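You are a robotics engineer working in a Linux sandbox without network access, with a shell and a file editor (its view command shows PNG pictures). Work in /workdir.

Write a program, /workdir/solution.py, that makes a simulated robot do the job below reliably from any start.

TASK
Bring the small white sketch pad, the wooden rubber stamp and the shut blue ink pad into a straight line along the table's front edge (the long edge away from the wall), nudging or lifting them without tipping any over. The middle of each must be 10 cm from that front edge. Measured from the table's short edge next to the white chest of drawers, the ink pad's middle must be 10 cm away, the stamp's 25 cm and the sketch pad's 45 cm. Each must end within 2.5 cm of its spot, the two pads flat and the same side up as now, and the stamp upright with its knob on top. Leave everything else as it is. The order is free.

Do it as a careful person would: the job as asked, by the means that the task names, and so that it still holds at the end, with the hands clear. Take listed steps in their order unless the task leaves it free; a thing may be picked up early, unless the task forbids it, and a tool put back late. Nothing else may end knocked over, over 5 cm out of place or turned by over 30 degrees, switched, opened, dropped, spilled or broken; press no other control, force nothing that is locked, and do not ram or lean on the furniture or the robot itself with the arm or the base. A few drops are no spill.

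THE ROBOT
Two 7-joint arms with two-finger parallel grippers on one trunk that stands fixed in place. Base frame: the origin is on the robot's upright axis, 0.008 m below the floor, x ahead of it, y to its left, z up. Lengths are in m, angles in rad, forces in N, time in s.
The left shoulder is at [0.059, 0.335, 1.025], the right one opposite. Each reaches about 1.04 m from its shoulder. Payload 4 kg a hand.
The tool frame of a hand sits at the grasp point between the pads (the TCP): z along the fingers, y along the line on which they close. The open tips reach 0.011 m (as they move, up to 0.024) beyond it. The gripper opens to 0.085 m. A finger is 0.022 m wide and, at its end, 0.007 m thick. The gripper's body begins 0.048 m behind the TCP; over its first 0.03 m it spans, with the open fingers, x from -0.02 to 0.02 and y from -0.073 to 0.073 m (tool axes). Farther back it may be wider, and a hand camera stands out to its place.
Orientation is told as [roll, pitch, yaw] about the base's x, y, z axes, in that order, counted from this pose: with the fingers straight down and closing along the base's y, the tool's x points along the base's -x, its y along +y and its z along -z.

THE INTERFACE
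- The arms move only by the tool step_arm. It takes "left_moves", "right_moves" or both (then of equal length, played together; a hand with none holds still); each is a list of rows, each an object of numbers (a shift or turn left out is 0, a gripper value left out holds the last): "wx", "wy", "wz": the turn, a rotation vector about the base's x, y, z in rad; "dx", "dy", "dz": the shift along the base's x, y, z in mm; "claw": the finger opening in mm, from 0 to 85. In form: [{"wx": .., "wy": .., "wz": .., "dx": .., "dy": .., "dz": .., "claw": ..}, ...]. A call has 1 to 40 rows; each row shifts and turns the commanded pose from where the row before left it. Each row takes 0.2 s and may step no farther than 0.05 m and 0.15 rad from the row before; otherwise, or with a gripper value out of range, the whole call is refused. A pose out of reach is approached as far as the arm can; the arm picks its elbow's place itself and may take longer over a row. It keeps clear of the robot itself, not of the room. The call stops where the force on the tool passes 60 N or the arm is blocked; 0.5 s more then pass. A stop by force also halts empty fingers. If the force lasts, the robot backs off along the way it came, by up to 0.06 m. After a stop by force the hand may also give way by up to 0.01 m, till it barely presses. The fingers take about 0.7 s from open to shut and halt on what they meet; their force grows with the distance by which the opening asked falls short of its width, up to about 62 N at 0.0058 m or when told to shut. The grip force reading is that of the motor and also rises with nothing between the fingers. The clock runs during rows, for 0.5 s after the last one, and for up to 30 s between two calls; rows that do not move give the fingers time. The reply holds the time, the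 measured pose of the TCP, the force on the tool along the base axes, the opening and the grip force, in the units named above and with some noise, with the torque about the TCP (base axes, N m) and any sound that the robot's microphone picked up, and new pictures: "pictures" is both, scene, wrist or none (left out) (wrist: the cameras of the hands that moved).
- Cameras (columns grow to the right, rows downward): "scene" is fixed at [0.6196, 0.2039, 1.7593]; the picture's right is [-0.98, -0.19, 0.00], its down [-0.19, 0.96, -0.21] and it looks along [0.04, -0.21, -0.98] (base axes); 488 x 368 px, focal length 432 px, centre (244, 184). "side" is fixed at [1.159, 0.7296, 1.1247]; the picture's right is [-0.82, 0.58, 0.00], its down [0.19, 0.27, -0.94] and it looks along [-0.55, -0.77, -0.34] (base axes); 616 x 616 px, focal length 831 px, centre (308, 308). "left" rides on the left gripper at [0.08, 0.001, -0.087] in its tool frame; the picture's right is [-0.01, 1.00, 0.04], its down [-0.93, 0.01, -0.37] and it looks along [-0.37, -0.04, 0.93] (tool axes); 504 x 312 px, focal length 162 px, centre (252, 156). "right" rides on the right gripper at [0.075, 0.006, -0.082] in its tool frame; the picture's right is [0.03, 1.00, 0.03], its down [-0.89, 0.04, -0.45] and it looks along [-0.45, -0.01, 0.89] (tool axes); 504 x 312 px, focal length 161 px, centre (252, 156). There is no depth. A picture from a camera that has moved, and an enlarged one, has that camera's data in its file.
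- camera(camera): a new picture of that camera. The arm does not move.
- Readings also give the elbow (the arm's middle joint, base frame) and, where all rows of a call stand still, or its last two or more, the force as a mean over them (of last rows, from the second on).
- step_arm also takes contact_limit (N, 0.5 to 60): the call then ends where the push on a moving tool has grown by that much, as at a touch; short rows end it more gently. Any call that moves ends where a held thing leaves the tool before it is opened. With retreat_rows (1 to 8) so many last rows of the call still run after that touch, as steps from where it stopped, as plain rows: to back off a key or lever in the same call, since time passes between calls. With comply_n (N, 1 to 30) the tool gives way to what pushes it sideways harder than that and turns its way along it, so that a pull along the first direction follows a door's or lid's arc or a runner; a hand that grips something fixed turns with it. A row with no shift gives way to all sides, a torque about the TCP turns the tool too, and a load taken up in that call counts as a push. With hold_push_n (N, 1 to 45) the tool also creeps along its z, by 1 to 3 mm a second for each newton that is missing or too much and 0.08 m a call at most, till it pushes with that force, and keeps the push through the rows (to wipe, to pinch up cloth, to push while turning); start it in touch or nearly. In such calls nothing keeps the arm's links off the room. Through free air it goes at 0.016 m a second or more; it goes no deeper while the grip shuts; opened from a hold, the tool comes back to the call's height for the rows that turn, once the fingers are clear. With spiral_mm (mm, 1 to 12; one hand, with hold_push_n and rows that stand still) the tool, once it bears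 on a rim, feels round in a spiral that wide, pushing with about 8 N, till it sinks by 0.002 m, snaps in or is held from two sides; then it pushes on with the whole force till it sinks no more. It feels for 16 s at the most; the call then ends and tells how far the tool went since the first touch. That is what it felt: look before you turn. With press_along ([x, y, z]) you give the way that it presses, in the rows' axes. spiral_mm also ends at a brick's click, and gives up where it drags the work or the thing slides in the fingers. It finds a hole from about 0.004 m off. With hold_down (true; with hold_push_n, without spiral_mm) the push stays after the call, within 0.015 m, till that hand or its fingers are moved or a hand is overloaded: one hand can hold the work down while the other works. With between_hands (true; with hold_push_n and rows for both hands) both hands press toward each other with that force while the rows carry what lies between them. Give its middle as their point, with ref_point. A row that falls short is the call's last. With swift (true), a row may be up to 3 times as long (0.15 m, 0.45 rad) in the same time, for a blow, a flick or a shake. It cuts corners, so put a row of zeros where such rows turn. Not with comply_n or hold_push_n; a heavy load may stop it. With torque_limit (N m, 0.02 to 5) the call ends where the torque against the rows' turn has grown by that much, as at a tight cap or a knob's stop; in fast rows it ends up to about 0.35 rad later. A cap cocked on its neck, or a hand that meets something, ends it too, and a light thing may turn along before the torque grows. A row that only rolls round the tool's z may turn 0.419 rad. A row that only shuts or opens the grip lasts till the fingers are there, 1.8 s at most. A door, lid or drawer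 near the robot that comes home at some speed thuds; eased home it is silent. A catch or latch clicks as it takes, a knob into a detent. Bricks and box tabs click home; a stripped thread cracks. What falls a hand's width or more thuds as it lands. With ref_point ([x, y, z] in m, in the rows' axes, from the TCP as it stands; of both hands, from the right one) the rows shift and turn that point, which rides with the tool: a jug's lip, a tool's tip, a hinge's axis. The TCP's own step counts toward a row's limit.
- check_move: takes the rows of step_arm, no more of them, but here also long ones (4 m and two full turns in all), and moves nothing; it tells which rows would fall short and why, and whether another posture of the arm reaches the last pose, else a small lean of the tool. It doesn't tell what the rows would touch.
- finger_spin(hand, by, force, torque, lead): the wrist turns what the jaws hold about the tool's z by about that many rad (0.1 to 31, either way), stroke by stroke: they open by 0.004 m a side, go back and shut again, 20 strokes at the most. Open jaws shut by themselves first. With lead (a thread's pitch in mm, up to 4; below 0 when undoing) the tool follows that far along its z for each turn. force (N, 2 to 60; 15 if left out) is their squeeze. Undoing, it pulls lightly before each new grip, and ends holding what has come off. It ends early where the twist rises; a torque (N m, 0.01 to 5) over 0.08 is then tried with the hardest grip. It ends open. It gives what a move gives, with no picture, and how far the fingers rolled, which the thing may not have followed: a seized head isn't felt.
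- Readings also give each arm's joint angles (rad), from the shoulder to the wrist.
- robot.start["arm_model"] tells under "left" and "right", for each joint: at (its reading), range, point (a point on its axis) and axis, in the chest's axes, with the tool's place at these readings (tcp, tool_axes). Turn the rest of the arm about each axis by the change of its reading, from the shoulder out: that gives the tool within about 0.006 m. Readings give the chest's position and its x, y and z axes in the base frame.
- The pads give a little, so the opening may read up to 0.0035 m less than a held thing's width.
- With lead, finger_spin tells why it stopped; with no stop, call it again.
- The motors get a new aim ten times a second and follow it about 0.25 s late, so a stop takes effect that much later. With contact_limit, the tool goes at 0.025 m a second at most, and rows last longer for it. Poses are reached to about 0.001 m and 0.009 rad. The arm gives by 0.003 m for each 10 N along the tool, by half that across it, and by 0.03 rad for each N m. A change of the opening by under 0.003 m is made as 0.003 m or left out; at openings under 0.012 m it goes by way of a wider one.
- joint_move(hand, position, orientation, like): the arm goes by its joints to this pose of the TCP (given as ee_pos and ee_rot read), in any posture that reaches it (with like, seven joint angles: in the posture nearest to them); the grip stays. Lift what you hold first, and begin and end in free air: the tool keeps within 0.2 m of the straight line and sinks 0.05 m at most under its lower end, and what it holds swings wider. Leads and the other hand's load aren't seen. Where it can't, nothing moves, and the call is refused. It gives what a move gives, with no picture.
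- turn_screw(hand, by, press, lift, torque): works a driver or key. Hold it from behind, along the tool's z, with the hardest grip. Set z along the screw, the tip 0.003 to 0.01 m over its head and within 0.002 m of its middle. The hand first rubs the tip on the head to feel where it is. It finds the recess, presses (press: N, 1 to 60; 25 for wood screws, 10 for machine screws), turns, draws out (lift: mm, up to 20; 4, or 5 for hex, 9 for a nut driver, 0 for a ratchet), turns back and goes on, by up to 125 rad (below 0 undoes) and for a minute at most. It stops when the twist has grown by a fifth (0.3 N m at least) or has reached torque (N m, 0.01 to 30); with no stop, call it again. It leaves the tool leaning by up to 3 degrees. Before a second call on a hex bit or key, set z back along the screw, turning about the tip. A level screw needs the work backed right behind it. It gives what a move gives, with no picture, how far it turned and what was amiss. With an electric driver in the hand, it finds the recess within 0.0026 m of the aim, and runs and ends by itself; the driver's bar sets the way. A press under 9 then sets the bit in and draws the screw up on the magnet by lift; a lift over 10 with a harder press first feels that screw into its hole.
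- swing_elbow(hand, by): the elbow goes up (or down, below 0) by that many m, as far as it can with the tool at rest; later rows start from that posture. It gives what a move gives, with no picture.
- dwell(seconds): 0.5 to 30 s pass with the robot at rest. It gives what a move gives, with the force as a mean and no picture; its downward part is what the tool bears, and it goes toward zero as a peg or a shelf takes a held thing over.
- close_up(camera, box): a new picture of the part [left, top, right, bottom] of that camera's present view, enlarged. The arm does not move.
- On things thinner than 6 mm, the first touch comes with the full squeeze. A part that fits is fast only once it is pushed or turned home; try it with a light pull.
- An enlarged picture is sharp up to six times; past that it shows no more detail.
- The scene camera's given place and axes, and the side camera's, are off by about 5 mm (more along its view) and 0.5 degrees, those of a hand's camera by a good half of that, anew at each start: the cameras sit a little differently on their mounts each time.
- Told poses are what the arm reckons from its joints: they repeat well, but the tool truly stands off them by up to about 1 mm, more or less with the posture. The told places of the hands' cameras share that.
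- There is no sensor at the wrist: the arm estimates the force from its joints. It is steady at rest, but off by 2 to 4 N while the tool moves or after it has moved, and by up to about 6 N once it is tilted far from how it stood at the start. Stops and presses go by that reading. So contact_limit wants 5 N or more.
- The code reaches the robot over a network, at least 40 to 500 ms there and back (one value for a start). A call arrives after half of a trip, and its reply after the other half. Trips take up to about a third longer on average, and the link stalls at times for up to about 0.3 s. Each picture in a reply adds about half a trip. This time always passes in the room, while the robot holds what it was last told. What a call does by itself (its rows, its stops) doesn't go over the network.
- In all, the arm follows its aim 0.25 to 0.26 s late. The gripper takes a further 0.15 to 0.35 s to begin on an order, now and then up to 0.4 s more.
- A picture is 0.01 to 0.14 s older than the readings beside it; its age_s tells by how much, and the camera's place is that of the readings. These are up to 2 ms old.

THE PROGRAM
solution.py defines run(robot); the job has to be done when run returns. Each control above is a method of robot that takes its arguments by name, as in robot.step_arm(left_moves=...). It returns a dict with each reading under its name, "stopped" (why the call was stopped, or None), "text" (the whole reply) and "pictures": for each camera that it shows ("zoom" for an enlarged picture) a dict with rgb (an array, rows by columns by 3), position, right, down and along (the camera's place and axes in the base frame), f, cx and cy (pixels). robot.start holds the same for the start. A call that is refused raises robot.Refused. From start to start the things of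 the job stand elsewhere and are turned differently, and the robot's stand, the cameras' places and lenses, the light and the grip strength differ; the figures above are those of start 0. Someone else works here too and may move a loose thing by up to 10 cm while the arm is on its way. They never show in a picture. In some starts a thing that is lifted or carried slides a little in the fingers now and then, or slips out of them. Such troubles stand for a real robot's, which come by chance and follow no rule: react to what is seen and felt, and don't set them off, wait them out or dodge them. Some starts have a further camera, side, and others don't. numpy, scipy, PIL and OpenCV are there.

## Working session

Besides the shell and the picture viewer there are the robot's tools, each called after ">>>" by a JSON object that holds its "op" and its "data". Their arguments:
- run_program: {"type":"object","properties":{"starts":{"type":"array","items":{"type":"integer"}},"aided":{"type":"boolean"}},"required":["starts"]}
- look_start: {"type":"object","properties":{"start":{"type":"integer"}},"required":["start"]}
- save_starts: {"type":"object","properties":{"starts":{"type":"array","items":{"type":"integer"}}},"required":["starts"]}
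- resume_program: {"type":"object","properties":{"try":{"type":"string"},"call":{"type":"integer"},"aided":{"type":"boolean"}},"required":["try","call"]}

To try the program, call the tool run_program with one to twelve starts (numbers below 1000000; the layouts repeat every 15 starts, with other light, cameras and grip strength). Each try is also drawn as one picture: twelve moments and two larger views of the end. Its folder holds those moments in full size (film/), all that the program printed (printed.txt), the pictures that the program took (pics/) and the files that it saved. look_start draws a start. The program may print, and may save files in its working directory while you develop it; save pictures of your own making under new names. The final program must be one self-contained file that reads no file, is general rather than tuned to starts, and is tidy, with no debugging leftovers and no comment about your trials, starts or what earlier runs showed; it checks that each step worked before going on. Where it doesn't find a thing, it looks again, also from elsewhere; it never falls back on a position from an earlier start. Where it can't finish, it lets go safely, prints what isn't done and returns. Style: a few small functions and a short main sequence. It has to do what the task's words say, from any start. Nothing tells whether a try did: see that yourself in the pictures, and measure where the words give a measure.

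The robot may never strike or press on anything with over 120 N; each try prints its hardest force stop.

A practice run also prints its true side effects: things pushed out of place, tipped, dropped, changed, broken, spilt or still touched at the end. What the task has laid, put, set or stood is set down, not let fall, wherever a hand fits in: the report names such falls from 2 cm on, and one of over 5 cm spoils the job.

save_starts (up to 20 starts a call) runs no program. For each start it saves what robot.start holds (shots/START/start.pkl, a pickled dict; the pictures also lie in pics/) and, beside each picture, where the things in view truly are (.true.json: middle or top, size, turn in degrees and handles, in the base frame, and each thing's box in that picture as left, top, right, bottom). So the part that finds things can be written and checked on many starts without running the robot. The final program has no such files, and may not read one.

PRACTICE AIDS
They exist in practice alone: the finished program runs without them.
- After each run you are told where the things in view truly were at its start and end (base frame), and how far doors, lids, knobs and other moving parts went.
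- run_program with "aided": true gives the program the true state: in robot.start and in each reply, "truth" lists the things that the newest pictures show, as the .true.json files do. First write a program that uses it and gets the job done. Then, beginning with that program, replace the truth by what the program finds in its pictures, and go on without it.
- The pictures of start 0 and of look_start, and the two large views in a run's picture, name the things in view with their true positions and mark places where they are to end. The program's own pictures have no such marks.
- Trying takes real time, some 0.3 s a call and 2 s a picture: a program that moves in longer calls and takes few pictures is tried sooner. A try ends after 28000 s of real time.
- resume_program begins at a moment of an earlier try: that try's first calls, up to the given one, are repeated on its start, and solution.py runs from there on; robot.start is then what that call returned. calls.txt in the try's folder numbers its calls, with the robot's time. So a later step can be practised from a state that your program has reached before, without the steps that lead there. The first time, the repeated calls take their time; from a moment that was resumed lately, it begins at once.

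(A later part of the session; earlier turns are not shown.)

View /tmp/m2.png

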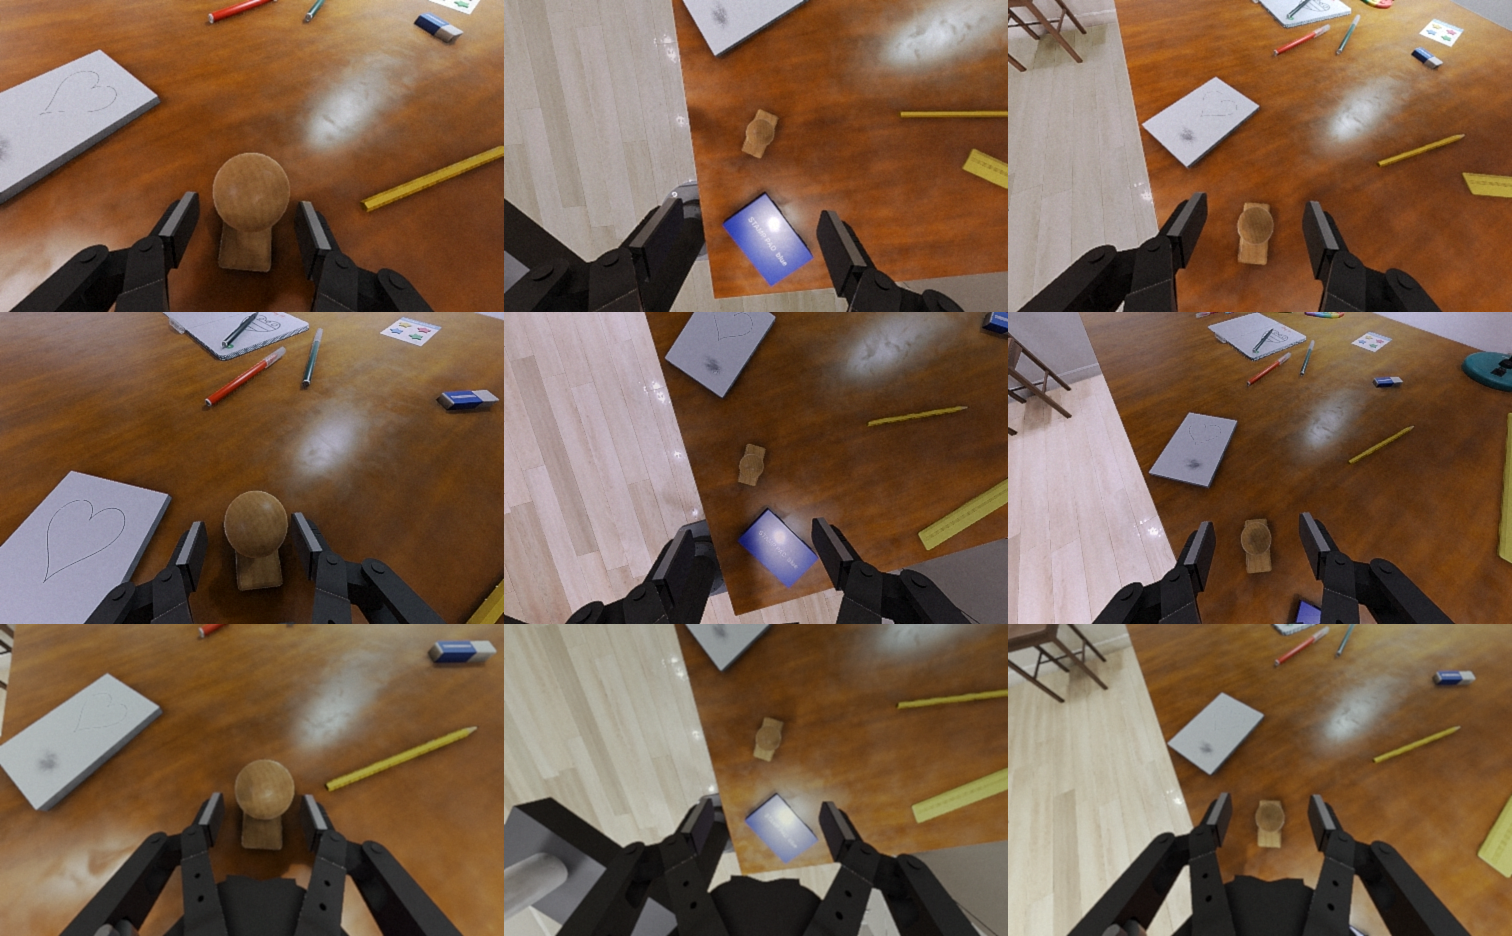

